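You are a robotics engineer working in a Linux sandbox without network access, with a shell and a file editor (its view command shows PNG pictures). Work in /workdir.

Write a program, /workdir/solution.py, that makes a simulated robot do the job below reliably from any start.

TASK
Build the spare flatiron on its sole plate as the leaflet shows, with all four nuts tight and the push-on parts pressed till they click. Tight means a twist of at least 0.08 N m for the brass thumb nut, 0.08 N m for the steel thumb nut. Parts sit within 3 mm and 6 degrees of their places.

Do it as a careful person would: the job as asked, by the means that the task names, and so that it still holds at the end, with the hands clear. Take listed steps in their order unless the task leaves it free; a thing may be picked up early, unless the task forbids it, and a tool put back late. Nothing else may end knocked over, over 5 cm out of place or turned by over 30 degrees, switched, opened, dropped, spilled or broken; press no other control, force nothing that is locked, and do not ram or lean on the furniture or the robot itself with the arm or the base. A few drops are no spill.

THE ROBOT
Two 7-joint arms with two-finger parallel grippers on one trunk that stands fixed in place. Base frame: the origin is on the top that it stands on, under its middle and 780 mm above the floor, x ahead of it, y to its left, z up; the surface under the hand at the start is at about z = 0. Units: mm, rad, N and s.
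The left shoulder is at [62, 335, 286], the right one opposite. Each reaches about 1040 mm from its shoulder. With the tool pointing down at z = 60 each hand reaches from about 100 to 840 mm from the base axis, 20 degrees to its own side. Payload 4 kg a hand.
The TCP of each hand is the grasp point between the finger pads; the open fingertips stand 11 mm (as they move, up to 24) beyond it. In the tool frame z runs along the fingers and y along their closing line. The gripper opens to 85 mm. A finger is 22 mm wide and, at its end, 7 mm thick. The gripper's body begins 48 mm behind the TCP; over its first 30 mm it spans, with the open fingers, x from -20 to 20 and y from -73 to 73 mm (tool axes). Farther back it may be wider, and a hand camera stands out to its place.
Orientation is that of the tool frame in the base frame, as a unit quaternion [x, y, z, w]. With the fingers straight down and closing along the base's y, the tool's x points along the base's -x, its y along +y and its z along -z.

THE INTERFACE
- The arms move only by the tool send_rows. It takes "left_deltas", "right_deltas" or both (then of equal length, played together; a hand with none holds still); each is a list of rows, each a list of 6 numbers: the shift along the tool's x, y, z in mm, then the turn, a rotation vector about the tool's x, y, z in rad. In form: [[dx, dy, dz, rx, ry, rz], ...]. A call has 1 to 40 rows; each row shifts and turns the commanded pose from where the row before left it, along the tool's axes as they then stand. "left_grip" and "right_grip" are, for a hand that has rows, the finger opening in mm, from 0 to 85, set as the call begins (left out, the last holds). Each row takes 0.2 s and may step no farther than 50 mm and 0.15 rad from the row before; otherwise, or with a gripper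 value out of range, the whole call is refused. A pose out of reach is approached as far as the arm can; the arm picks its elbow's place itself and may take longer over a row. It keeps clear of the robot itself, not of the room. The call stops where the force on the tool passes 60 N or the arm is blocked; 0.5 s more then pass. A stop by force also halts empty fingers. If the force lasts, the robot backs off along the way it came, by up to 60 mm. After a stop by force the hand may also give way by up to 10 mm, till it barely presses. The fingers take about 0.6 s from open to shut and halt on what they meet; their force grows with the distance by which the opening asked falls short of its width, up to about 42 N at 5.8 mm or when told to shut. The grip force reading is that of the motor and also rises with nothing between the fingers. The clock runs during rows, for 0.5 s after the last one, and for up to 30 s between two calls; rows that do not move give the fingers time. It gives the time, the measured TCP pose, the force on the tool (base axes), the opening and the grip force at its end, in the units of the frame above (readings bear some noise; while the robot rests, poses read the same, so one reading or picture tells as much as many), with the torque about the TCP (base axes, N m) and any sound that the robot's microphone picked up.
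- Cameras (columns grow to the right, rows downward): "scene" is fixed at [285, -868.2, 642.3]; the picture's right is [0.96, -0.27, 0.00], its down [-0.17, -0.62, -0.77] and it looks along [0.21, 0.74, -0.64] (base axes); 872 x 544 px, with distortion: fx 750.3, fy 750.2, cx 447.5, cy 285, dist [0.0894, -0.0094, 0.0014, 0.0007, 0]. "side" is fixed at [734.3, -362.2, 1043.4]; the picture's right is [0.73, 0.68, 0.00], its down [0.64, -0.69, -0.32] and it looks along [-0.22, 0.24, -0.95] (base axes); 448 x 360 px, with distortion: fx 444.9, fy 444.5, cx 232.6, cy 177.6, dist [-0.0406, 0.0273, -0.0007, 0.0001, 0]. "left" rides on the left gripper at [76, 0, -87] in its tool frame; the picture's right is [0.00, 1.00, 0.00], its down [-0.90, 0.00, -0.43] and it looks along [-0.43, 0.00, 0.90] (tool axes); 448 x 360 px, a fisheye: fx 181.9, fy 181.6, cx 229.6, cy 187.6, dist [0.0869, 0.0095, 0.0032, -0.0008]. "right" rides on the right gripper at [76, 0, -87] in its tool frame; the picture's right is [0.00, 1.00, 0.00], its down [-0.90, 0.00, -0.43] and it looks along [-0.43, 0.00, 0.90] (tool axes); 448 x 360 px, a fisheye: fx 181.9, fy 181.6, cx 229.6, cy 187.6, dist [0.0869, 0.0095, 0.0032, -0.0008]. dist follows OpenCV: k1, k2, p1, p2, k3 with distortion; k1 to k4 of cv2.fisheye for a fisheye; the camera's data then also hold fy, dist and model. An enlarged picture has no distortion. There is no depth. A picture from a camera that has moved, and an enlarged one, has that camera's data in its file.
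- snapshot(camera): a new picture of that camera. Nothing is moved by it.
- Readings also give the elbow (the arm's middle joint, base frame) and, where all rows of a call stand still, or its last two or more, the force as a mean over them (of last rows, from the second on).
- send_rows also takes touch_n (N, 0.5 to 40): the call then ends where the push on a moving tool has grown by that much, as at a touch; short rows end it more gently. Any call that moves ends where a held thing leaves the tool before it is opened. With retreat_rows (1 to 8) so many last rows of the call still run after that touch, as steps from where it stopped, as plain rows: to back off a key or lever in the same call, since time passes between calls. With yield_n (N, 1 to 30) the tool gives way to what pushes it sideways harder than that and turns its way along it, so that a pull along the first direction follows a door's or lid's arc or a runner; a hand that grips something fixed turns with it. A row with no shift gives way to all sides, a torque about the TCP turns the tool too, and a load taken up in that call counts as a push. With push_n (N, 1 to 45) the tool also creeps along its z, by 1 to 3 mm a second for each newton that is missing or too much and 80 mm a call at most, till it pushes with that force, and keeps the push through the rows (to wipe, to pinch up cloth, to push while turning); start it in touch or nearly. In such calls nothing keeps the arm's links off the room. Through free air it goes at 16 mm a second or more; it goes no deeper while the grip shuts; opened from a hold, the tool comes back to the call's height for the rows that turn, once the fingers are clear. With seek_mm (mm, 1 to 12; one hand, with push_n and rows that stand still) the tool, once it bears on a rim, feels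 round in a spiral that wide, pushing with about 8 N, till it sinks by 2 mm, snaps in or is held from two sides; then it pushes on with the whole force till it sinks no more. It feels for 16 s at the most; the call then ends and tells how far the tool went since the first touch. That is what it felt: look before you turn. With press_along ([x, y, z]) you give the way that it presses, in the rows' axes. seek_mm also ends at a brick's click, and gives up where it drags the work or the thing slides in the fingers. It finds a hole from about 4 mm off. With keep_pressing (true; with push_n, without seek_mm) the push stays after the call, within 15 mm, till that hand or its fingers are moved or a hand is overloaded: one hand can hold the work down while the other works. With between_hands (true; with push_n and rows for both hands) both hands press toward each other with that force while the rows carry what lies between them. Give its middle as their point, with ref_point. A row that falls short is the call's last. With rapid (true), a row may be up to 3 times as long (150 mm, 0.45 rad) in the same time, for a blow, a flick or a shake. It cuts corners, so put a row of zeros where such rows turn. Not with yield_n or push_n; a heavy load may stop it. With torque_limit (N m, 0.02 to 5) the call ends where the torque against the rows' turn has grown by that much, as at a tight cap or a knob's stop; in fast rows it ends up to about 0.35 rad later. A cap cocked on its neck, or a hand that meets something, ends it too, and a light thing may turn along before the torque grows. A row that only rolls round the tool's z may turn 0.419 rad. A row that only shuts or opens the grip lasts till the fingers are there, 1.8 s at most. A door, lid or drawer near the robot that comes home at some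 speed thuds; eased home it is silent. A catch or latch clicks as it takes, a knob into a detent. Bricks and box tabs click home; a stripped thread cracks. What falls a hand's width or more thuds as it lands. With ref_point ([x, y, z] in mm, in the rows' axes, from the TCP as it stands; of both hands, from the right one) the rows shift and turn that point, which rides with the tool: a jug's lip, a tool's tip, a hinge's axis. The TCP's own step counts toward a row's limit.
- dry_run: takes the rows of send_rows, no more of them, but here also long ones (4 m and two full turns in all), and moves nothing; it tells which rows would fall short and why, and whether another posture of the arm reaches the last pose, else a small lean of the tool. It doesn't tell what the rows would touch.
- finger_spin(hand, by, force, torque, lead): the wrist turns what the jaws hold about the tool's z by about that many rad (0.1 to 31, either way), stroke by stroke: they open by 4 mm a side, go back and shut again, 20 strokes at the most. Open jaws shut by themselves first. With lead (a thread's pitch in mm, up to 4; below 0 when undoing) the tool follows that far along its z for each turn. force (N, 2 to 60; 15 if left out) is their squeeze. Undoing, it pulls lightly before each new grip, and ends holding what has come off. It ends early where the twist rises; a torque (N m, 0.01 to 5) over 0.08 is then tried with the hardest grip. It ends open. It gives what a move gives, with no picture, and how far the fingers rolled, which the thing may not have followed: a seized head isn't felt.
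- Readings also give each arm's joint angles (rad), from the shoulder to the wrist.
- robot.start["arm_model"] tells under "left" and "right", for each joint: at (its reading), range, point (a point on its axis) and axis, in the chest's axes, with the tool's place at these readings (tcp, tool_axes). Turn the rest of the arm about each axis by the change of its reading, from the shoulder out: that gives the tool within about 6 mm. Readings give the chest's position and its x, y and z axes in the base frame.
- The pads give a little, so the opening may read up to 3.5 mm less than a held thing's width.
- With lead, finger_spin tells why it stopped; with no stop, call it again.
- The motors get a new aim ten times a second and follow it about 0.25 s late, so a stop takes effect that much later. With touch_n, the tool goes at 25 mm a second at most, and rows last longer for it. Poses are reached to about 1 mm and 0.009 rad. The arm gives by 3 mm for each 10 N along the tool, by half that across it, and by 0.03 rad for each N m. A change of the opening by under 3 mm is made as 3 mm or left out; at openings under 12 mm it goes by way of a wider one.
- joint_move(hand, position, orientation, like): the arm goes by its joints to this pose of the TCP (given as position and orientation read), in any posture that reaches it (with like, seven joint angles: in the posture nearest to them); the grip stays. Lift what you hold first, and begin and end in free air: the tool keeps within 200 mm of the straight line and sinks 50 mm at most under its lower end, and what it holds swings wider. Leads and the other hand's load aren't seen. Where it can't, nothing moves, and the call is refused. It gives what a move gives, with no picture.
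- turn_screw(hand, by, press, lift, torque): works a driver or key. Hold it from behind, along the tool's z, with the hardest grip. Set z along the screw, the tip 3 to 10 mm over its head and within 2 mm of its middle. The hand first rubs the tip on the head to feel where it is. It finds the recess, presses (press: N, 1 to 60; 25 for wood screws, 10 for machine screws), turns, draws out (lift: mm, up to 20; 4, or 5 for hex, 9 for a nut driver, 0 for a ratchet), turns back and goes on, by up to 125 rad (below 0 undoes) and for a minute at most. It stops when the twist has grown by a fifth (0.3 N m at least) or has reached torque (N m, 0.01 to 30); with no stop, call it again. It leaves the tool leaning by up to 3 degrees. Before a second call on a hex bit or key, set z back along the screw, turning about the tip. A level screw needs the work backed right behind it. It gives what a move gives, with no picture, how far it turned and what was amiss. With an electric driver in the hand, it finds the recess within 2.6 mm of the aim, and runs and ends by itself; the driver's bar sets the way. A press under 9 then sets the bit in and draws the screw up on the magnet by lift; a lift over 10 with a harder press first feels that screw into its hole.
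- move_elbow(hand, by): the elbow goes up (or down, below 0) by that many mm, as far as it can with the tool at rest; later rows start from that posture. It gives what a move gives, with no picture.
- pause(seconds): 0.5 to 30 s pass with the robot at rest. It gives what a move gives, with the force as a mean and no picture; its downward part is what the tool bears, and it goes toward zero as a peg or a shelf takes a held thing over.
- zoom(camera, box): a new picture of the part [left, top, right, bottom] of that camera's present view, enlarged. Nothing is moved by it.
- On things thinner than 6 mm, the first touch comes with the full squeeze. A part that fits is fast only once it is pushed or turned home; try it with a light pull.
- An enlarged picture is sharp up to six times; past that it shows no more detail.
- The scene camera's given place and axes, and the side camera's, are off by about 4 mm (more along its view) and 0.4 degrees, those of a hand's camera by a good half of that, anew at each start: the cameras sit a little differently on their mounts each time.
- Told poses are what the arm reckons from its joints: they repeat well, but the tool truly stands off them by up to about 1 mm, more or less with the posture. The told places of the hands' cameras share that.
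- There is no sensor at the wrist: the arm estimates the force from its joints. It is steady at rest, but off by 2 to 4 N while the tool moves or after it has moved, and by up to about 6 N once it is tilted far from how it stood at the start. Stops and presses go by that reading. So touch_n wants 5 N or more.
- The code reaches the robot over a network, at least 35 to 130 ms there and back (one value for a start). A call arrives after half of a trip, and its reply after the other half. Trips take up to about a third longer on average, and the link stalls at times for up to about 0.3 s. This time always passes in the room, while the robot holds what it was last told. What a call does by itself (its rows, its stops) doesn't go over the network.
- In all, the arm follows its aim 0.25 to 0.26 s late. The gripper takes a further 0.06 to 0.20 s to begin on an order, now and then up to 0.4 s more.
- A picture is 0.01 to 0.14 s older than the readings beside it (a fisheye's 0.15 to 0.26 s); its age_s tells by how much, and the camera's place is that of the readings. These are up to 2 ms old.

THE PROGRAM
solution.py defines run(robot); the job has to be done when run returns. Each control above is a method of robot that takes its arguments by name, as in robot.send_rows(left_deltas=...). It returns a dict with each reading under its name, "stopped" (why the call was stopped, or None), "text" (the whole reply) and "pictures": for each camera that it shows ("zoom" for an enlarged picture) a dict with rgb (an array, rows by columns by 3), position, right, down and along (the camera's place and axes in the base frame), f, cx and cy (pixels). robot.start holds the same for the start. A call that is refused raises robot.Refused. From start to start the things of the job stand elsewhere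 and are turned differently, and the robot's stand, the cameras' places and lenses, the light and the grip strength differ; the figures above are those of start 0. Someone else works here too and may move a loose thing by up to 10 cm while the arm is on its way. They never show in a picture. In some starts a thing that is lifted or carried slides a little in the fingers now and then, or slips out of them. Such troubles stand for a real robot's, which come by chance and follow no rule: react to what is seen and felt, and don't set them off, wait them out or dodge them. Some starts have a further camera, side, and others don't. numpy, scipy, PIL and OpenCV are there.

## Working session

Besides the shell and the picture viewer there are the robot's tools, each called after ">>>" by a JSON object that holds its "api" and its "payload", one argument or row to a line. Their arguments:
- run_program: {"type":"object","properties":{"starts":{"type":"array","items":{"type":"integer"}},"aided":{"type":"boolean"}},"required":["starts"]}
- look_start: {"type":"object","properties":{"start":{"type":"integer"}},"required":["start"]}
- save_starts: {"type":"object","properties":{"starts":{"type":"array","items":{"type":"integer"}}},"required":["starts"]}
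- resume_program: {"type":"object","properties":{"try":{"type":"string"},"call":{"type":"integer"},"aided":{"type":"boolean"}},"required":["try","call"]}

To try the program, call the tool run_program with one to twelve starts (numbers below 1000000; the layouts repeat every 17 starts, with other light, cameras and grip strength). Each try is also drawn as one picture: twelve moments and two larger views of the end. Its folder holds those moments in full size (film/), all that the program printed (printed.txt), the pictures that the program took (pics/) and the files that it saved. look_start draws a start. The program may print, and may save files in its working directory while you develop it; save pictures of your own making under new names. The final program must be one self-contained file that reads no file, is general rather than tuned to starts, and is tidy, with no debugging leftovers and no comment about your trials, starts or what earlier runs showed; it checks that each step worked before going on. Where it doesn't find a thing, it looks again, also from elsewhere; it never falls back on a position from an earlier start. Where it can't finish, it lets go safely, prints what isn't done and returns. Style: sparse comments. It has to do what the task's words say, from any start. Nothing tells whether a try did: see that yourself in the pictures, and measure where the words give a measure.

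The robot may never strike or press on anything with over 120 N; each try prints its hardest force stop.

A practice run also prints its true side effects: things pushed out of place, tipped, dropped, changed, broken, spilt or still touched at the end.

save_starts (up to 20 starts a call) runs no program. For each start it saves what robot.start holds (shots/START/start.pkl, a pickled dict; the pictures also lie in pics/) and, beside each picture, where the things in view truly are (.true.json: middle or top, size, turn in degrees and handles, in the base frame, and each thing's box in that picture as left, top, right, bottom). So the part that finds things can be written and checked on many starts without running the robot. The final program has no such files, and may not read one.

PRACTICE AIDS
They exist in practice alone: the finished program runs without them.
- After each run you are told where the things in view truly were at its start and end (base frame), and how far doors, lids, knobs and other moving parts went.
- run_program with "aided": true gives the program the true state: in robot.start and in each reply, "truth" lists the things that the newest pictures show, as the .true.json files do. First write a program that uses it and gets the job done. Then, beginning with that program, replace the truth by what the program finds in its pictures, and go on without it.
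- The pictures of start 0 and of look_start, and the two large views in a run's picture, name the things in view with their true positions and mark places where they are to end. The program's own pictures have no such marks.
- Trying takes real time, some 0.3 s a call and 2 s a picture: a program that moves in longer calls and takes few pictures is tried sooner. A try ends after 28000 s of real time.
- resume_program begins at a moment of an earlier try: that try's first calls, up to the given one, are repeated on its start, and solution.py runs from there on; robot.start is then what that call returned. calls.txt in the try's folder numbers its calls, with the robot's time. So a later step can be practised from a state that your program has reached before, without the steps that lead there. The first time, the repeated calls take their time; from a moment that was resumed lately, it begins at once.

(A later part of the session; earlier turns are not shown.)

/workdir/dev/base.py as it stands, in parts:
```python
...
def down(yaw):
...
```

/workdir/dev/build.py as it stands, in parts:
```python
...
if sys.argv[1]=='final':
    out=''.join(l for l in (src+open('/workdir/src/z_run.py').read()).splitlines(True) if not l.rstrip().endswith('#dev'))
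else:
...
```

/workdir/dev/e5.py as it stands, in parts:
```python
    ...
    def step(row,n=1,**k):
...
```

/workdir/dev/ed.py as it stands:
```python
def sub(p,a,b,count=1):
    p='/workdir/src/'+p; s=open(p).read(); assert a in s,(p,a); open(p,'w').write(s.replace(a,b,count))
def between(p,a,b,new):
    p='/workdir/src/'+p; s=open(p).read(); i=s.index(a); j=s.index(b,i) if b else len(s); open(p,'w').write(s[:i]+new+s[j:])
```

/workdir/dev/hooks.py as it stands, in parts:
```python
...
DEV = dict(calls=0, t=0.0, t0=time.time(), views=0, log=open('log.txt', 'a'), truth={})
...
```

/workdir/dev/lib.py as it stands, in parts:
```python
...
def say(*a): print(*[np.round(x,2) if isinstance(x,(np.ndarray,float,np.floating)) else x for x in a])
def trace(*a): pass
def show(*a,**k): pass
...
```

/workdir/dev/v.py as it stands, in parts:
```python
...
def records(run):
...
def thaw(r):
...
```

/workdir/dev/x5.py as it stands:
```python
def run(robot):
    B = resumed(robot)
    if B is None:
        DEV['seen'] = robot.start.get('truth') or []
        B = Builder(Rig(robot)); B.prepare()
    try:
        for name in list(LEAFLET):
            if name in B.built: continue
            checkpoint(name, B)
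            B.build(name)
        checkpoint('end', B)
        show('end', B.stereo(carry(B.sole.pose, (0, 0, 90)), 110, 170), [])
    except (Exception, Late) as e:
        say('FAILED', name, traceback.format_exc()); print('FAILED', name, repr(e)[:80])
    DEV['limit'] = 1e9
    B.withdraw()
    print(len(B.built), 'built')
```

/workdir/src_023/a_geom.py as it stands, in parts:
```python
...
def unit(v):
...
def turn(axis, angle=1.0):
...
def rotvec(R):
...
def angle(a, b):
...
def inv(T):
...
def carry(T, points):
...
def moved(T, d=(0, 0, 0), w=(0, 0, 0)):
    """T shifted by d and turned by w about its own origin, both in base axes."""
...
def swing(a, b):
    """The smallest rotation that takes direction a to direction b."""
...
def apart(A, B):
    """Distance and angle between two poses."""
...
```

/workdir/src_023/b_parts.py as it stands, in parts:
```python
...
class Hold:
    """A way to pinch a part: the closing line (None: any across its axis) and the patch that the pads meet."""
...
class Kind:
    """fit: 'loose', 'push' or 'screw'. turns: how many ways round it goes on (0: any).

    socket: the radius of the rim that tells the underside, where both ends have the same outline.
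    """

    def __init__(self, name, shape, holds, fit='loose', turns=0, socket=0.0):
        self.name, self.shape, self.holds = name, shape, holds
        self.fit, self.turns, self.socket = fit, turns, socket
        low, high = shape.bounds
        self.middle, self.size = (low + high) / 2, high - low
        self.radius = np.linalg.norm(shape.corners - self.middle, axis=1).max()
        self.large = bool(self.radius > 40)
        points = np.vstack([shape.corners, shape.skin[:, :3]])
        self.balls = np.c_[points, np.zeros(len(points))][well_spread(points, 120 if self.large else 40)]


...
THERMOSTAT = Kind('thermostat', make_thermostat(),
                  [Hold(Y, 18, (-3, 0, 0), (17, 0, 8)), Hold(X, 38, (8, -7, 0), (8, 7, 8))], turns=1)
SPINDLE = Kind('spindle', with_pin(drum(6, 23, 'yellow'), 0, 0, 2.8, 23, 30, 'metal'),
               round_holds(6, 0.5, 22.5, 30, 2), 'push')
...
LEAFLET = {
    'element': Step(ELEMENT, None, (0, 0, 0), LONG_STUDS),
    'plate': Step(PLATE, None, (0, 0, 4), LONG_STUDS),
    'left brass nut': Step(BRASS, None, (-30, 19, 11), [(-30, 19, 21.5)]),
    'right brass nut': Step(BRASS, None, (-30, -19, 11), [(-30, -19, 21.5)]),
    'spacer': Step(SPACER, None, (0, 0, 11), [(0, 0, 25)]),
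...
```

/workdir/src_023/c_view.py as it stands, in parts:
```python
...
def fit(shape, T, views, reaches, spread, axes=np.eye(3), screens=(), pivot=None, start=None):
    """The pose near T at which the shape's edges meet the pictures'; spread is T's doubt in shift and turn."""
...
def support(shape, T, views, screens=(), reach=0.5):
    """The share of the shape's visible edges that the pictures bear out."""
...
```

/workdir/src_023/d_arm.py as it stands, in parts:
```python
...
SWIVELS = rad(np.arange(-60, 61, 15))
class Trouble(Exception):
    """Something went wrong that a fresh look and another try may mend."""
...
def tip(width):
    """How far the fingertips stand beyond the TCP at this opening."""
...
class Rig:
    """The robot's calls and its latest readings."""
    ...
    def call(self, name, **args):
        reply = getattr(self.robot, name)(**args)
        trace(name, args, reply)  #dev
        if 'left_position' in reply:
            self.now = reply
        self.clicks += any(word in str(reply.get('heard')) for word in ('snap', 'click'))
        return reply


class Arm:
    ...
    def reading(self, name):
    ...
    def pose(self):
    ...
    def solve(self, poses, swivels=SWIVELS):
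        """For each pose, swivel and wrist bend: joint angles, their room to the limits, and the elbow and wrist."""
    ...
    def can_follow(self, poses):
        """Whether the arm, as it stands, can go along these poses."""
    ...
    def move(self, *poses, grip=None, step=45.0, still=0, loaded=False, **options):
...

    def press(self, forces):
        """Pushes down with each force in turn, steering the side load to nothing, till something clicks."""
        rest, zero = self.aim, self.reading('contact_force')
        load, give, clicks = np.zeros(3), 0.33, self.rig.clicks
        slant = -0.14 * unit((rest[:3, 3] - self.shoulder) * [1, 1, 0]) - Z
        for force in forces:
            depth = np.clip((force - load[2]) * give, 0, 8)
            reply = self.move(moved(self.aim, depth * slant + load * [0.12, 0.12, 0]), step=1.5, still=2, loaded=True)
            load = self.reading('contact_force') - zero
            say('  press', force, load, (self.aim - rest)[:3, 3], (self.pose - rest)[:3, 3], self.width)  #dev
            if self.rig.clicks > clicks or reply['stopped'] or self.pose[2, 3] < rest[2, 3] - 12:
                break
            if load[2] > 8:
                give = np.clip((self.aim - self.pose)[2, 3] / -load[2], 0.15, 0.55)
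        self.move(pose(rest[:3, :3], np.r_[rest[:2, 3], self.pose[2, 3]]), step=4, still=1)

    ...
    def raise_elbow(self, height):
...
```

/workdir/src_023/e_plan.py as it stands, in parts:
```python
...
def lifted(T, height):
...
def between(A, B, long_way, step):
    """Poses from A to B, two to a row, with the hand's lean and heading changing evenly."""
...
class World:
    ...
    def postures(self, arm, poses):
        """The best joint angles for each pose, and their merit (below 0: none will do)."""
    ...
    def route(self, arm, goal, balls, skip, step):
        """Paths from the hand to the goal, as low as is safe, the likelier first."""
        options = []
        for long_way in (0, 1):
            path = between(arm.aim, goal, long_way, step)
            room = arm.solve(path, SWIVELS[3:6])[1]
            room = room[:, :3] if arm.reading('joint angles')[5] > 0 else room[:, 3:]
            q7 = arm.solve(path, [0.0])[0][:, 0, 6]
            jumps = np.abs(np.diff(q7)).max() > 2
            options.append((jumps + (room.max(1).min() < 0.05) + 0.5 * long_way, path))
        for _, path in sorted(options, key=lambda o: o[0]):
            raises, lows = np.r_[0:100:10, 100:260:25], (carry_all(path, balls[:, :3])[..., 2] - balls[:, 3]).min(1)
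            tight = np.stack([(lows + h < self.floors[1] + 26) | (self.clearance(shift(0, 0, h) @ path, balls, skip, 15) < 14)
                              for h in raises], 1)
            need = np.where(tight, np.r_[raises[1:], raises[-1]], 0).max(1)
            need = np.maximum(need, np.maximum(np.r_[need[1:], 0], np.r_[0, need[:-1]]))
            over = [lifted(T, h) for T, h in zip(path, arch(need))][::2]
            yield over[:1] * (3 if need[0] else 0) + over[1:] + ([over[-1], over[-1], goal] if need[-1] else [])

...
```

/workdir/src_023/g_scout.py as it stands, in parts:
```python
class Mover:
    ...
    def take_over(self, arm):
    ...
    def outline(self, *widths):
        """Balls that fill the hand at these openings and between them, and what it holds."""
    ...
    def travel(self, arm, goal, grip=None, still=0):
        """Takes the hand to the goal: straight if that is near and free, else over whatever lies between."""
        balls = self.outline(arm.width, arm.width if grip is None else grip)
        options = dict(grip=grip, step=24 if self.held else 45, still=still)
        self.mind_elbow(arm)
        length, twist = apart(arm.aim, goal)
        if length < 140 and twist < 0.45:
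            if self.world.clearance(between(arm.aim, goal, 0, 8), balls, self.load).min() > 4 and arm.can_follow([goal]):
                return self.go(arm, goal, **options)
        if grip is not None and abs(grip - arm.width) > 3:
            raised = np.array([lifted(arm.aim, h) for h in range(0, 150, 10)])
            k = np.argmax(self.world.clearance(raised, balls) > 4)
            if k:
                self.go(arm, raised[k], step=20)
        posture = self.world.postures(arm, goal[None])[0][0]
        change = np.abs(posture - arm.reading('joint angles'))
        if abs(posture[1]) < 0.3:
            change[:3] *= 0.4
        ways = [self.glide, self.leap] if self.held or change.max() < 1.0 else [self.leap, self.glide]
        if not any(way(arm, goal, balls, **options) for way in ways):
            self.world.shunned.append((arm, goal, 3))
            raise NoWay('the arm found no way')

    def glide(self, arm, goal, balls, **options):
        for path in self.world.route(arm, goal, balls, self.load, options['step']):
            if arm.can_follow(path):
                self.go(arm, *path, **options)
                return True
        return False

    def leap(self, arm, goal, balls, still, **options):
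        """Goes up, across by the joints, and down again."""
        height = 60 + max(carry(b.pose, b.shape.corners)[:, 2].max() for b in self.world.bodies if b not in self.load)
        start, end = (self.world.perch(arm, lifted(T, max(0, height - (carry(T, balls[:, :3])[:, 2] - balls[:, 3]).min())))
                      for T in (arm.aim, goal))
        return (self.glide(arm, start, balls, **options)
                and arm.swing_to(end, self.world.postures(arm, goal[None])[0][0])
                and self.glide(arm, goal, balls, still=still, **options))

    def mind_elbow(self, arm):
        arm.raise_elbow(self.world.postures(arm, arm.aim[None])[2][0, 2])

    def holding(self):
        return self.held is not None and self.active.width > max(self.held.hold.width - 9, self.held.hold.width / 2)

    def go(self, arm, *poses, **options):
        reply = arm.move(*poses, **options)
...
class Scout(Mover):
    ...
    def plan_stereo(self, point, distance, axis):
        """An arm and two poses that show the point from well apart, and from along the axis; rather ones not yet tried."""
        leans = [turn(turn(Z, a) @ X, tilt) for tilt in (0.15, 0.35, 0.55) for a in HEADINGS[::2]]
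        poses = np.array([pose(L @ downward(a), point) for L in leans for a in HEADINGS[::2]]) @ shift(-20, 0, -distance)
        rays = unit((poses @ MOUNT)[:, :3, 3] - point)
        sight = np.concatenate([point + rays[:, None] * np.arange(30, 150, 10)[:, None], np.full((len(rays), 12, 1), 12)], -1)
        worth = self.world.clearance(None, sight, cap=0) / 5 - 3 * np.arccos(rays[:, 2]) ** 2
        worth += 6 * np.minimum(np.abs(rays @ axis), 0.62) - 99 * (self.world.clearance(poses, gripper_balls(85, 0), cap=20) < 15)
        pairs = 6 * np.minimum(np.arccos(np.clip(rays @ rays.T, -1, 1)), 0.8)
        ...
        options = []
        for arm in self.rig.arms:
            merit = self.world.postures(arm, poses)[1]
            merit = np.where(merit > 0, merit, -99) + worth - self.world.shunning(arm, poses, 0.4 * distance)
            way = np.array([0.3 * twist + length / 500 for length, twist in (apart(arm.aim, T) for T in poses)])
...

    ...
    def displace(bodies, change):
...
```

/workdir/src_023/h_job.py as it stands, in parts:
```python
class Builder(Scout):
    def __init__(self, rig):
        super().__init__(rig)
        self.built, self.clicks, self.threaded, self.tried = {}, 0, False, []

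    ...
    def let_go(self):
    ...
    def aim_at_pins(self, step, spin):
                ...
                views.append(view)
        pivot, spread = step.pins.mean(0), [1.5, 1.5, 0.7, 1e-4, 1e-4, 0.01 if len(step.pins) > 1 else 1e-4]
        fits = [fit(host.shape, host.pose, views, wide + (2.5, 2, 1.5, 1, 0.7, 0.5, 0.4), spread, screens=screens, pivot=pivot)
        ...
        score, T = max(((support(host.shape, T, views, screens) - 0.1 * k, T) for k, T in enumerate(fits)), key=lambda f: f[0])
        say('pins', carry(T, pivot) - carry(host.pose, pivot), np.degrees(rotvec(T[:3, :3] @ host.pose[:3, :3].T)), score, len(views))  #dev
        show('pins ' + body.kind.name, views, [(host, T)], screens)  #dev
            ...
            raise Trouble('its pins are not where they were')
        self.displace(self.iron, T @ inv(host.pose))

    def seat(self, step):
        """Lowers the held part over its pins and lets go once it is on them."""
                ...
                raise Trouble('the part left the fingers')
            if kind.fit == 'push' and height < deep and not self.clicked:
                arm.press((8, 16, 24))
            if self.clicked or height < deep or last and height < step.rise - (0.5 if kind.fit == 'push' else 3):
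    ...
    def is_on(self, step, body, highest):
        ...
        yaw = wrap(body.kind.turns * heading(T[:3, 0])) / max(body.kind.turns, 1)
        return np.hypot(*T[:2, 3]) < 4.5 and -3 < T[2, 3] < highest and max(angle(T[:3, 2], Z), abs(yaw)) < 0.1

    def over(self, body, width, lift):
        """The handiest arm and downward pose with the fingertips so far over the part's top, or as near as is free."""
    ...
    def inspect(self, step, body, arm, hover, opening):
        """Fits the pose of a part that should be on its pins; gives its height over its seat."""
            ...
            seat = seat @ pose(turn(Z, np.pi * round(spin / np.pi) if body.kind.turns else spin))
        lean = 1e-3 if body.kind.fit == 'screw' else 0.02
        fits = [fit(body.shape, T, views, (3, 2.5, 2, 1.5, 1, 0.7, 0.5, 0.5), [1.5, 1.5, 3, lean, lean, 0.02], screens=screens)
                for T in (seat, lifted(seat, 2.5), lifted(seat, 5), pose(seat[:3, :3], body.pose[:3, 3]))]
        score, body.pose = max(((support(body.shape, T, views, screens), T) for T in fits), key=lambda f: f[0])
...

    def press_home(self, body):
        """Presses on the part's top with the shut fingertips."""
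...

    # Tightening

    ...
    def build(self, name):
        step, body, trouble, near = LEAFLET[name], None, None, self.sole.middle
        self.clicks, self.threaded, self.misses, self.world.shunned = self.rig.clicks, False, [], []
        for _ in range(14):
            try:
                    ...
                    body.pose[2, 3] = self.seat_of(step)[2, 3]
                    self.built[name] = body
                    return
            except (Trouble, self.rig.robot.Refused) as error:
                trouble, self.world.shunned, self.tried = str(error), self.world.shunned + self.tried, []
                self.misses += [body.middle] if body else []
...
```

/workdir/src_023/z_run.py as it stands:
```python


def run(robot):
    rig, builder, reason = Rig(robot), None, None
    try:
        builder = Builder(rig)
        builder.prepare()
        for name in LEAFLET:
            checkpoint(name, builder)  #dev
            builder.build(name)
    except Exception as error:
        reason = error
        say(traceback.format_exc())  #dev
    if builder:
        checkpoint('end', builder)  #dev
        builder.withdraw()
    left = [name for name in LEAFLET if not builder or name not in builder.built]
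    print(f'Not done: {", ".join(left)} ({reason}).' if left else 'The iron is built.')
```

```bash
cd /workdir; cat > /tmp/e1.py <<'EOF'
exec(open('/workdir/dev/ed.py').read())
sub('b_parts.py','''    socket: the radius of the rim that tells the underside, where both ends have the same outline.
    """

    def __init__(self, name, shape, holds, fit='loose', turns=0, socket=0.0):
        self.name, self.shape, self.holds = name, shape, holds
        self.fit, self.turns, self.socket = fit, turns, socket
''','''    socket: the radius of the rim that tells the underside, where both ends have the same outline.
    droop: how far it may hang over on its pins till the next part weighs it down.
    """

    def __init__(self, name, shape, holds, fit='loose', turns=0, socket=0.0, droop=0.0):
        self.name, self.shape, self.holds = name, shape, holds
        self.fit, self.turns, self.socket, self.droop = fit, turns, socket, droop
''')
sub('b_parts.py','''Hold(X, 38, (8, -7, 0), (8, 7, 8))], turns=1)''','''Hold(X, 38, (8, -7, 0), (8, 7, 8))], turns=1, droop=0.1)''')
sub('d_arm.py','''self.clicks += any(word in str(reply.get('heard')) for word in ('snap', 'click'))''','''self.clicks += sum(str(reply.get('heard')).count(word) for word in ('snap', 'click'))''')
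between('d_arm.py','    def press(self, forces):','            load = self.reading','''    def press(self, forces):
        """Pushes down with each force in turn till something clicks, steering against the arm's outward bending."""
        rest, zero, tips = self.aim, self.reading('contact_force'), (0, 0, tip(self.width))
        spot, load, give, clicks = carry(self.pose, tips), np.zeros(3), 0.33, self.rig.clicks
        slant = -0.24 * unit((rest[:3, 3] - self.shoulder) * [1, 1, 0]) - Z
        for force in forces:
            depth = np.clip((force - load[2]) * give, 0, 8)
            steer = (0.15 * load + 0.8 * (spot - carry(self.pose, tips))) * [1, 1, 0]
            reply = self.move(moved(self.aim, depth * slant + steer), step=1.5, still=2, loaded=True)
''')
sub('d_arm.py',"(self.pose - rest)[:3, 3], self.width)  #dev","(self.pose - rest)[:3, 3], self.width, 'tips', carry(self.pose, tips) - spot)  #dev")
between('e_plan.py','        options = []\n        for long_way in (0, 1):','            raises, lows =','''        def smooth(path):
            q, room = (v[:, :3] if now[5] > 0 else v[:, 3:] for v in arm.solve(path, SWIVELS[3:6])[:2])
            rolls = np.r_[now[6], q[:, 1, 6]]
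            return np.abs(np.diff(rolls)).max() < 1.2 and room.max(1).min() > 0.05

        now = arm.reading('joint angles')
        short, long = (between(arm.aim, goal, long_way, step) for long_way in (0, 1))
        for path in [long, short] if smooth(long) and not smooth(short) else [short]:
''')
between('g_scout.py','    def glide(self','    def leap(self','''    def glide(self, arm, goal, balls, still=0, **options):
        """Goes by rows, in stretches: the elbow sinks as the hand turns, and is raised again between them."""
        for path in self.world.route(arm, goal, balls, self.load, options['step']):
            if arm.can_follow(path):
                twist = sum(apart(A, B)[1] for A, B in zip(path, path[1:]))
                *first, last = np.array_split(np.array(path), int(twist / 1.7) + 1)
                for stretch in first:
                    self.go(arm, *stretch, **options)
                    if not self.mind_elbow(arm):
                        return False
                self.go(arm, *last, still=still, **options)
                return True
        return False

''')
between('g_scout.py','    def mind_elbow(self','    def holding(self','''    def mind_elbow(self, arm):
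        """Raises the elbow if it has sunk; tells whether it then stands about as high as it should."""
        height = self.world.postures(arm, arm.aim[None])[2][0, 2]
        arm.raise_elbow(height)
        return arm.reading('elbow')[2] > height - 160

''')
sub('g_scout.py','''        self.mind_elbow(arm)
        length, twist''','''        poised = self.mind_elbow(arm)
        length, twist''')
sub('g_scout.py','if self.held or change.max() < 1.0 else','if poised and (self.held or change.max() < 1.0) else')
sub('g_scout.py','merit = np.where(merit > 0, merit, -99) + worth','merit = np.where(merit > 0, 2 * merit, -99) + worth')
sub('h_job.py',"self.built, self.clicks, self.threaded, self.tried = {}, 0, False, []","self.built, self.silent, self.clicks, self.threaded, self.tried = {}, [], 0, False, []")
between('h_job.py',"        pivot, spread = step.pins.mean(0), [1.5","        say('pins'",'''        pivot, lean = step.pins.mean(0), 1e-4 + host.kind.droop / 2
        spread = [1.5, 1.5, 0.7, lean, lean, 0.01 if len(step.pins) > 1 else 1e-4]
        fits = []
        for wide, droop in product(((), (8, 6, 4, 3)), {0, host.kind.droop}):
            T = fit(host.shape, host.pose @ pose(turn(Y, droop)), views, wide + (2.5, 2, 1.5, 1, 0.7, 0.5, 0.4),
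                    spread, screens=screens, pivot=pivot)
            fits.append((support(host.shape, T, views, screens) - 0.1 * bool(wide), T))
        score, T = max(fits, key=lambda f: f[0])
''')
sub('h_job.py','''        self.displace(self.iron, T @ inv(host.pose))
''','''        R, root = swing(T[:3, 2], host.pose[:3, 2]) @ T[:3, :3], pivot - 5 * Z
        self.displace(self.iron, pose(R, carry(T, root) - R @ root) @ inv(host.pose))
''')
sub('h_job.py','''        return np.hypot(*T[:2, 3]) < 4.5 and -3 < T[2, 3] < highest and max(angle(T[:3, 2], Z), abs(yaw)) < 0.1''',
'''        lean = angle(T[:3, 2], Z) - 1.5 * body.kind.droop
        return np.hypot(*T[:2, 3]) < 4.5 and -3 < T[2, 3] < highest and max(lean, abs(yaw)) < 0.1''')
sub('h_job.py','''        lean = 1e-3 if body.kind.fit == 'screw' else 0.02
''','''        lean = 1e-3 if body.kind.fit == 'screw' else 0.02 + body.kind.droop / 3
        hanging = pose(seat[:3, :3] @ turn(Y, body.kind.droop), body.pose[:3, 3])
''')
sub('h_job.py','''lifted(seat, 5), pose(seat[:3, :3], body.pose[:3, 3]))]''','''lifted(seat, 5), hanging)]''')
between('h_job.py','    def press_home(self','    # Tightening','''    def press_home(self, body, pinch):
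        """Presses on the part's top with the shut fingertips, or on its shoulder with its pin pinched between them."""
        arm, T = self.over(body, 0, 0)
        self.take_over(arm)
        self.travel(arm, lifted(T, 45), grip=9 * pinch, still=3)
        self.go(arm, lifted(T, 8), step=10, still=2)
        arm.move(lifted(T, -8 - 7 * pinch), step=3, touch_n=6)
        if pinch:
            arm.move(grip=0, still=3)
        say('top', (arm.pose - T)[:3, 3], pinch, arm.width)  #dev
        if not self.clicked:
            arm.press((12, 22, 32, 40, 47, 53))
        if pinch:
            arm.move(grip=16, still=4)
        self.go(arm, lifted(T, 25), step=10)

    def fasten(self, step, body):
        """Checks that a part that is not a nut sits down, pressing it till it clicks where it has to."""
        for presses in range(4):
            height = self.inspect(step, body, *self.over(body, 50, 20), 50)
            if step.kind.fit == 'loose' or self.clicked or presses == 3:
                break
            presses += DEV.get('flip', 0)  #dev
            self.press_home(body, step.kind is SPINDLE and presses != 1)
        if height > 2.5 and not self.clicked:
            self.iron.remove(body)
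            raise Trouble('it stands too high')

''')
sub('h_job.py','''            if kind.fit == 'push' and height < deep and not self.clicked:
''','''            if kind is SPINDLE and 'flip' in DEV and height < deep: self.iron.append(grasp.body); return self.let_go()  #dev
            if kind.fit == 'push' and height < deep and not self.clicked:
''')
sub('h_job.py','''        self.clicks, self.threaded, self.misses, self.world.shunned = self.rig.clicks, False, [], []
''','''        self.threaded, self.misses, self.world.shunned = False, [], []
        self.clicks = self.rig.clicks + (step.host in self.silent)  # A host that has not clicked yet is pressed along.
''')
sub('h_job.py','''                    self.built[name] = body
''','''                    self.built[name] = body
                    if step.kind.fit == 'push':
                        self.silent = [n for n in self.silent if n != step.host] if self.clicked else self.silent + [name]
''')
sub('z_run.py','''    left = [name for name in LEAFLET if not builder or name not in builder.built]
''','''    left = [name for name in LEAFLET if not builder or name not in builder.built or name in builder.silent]
''')
sub('z_run.py',"Rig(robot), None, None","Rig(robot), None, 'no click was heard'")
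EOF
python3 /tmp/e1.py; sed -i 's/^def trace(\*a): pass/def trace(*a): pass\nDEV={}/' dev/lib.py
cat > dev/t_droop.py <<'EOF'
exec(open('/workdir/dev/v.py').read())
for d in sorted(glob.glob('/workdir/runs/023_*')):
    for r in records(d.split('/')[-1]):
        if r['tag']=='pins spindle':
            views,b,screens=thaw(r); H=b[0][1]; step=LEAFLET['spindle']
            for v in views: v.screens=[(s,T,m) for s,T,m in v.screens]
            pivot,lean=step.pins.mean(0),.05; spread=[1.5,1.5,.7,lean,lean,1e-4]; fits=[]
            for wide,droop in product(((),(8,6,4,3)),(0,.1)):
                T=fit(THERMOSTAT.shape,H@pose(turn(Y,droop)),views,wide+(2.5,2,1.5,1,.7,.5,.4),spread,screens=screens,pivot=pivot)
                fits.append((support(THERMOSTAT.shape,T,views,screens)-.1*bool(wide),T))
            s,T=max(fits,key=lambda f:f[0])
            say(d[-2:],'old',support(THERMOSTAT.shape,H,views,screens),'new',np.array([f[0] for f in fits]),'lean',np.degrees(rotvec(H[:3,:3].T@T[:3,:3])),'root shift',carry(inv(H)@T,pivot-5*Z)-pivot+5*Z)
EOF
export OMP_NUM_THREADS=1 OPENBLAS_NUM_THREADS=1; python3 dev/t_droop.py
```

```text
18 old 0.32 new [0.77 0.77 0.67 0.67] lean [-1.72  7.7  -0.09] root shift [0.73 0.58 1.67]
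19 old 0.23 new [0.74 0.74 0.63 0.64] lean [-2.68 10.82 -0.  ] root shift [ 0.91 -0.08  0.84]
19 old 0.46 new [0.77 0.79 0.67 0.69] lean [-2.73 10.01 -0.13] root shift [0.63 0.2  1.64]
20 old 0.33 new [0.82 0.82 0.72 0.72] lean [0.62 5.7  0.  ] root shift [0.23 0.08 0.21]
22 old 0.52 new [0.85 0.85 0.75 0.75] lean [-0.43  9.03 -0.02] root shift [1.95 0.03 1.57]
23 old 0.6 new [0.88 0.88 0.78 0.78] lean [1.87 5.11 0.  ] root shift [ 0.37 -0.23  0.54]
25 old 0.8 new [0.81 0.81 0.71 0.71] lean [-0.24  0.49 -0.01] root shift [0.02 0.02 0.06]
26 old 0.79 new [0.79 0.79 0.69 0.69] lean [0.03 0.01 0.  ] root shift [-0. -0.  0.]
28 old 0.3 new [0.77 0.77 0.67 0.67] lean [0.9  8.21 0.05] root shift [0.77 0.69 1.05]
29 old 0.81 new [0.83 0.83 0.73 0.73] lean [-0.2   0.62 -0.  ] root shift [0.04 0.02 0.05]
30 old 0.33 new [0.79 0.8  0.69 0.69] lean [1.86 8.   0.09] root shift [0.72 0.67 0.86]
32 old 0.47 new [0.82 0.82 0.72 0.72] lean [-0.3   3.54  0.  ] root shift [ 0.05 -0.12  0.79]
33 old 0.4 new [0.75 0.75 0.65 0.65] lean [-1.58  4.7   0.01] root shift [0.69 0.17 1.19]
```

```bash
cd /workdir; python3 - <<'EOF'
exec(open('/workdir/dev/ed.py').read())
sub('h_job.py','pivot - 5 * Z','pivot + [7, 0, -7]')
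EOF
cat dev/simall.sh; nproc; export OMP_NUM_THREADS=1 OPENBLAS_NUM_THREADS=1; timeout 570 bash dev/simall.sh 2>&1 | cut -c1-260
```

```text
export OMP_NUM_THREADS=1 OPENBLAS_NUM_THREADS=1; cd /workdir
timeout 1500 python3 dev/sim.py $(for i in 0 1 2 3 4 5 6 7; do echo $i$1; done) > /tmp/s1.txt 2>&1 & timeout 1500 python3 dev/sim.py $(for i in 8 9 10 11 12 13 14 15 16; do echo $i$1; done) > /tmp/s2.txt 2>&1; wait
cat /tmp/s1.txt /tmp/s2.txt | grep -v "is built\|^  File\|^    [~a-z]*[~^.]\|^$" | sed -E "s/\{'dry[^}]*\}//; s/picks.*//" | cut -c1-330
2
0 on 18 sim 1866s cpu 48s mem 137  hits 0 
1 on 18 sim 1751s cpu 47s mem 137  hits 0 
2 on 18 sim 1727s cpu 51s mem 137  hits 0 
3 on 18 sim 1728s cpu 48s mem 173  hits 0 
4 on 18 sim 1584s cpu 41s mem 173  hits 0 
5 on 18 sim 1785s cpu 53s mem 173  hits 0 
6 on 18 sim 1803s cpu 56s mem 183  hits 0 
7 on 18 sim 1803s cpu 54s mem 183  hits 0 
8 on 18 sim 1711s cpu 44s mem 137  hits 0 
drag [ 0.    0.   -0.25] [-21.21 -21.21  -0.95] [0. 0. 0.]
9 on 18 sim 1749s cpu 48s mem 141  hits 0 
10 on 18 sim 1646s cpu 44s mem 166  hits 0 
11 on 18 sim 1709s cpu 52s mem 208  hits 0 
12 on 18 sim 1664s cpu 43s mem 208  hits 0 
13 on 18 sim 1787s cpu 52s mem 208  hits 0 
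14 on 18 sim 1745s cpu 49s mem 208  hits 0 
15 on 18 sim 1819s cpu 50s mem 208  hits 0 
16 on 18 sim 1750s cpu 50s mem 208  hits 0 
```

```bash
cd /workdir; sed -i "s/^        B = Builder(Rig(robot)); B.prepare()/        B = Builder(Rig(robot)); B.prepare()\n    DEV['flip'] = int(robot.start['right_position'][0] * 10) % 2/" dev/x5.py; sed -i "s/print(len(B.built), 'built')/print(len(B.built), 'built', B.silent)/" dev/x5.py; cat dev/x5.py; python3 dev/build.py x5; rm -rf src_024; cp -r src src_024; df -h /workdir | tail -1
```

```text
def run(robot):
    B = resumed(robot)
    if B is None:
        DEV['seen'] = robot.start.get('truth') or []
        B = Builder(Rig(robot)); B.prepare()
    DEV['flip'] = int(robot.start['right_position'][0] * 10) % 2
    try:
        for name in list(LEAFLET):
            if name in B.built: continue
            checkpoint(name, B)
            B.build(name)
        checkpoint('end', B)
        show('end', B.stereo(carry(B.sole.pose, (0, 0, 90)), 110, 170), [])
    except (Exception, Late) as e:
        say('FAILED', name, traceback.format_exc()); print('FAILED', name, repr(e)[:80])
    DEV['limit'] = 1e9
    B.withdraw()
    print(len(B.built), 'built', B.silent)
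2492 lines
/dev/vda        252G  9.2G   72G  12% /
```

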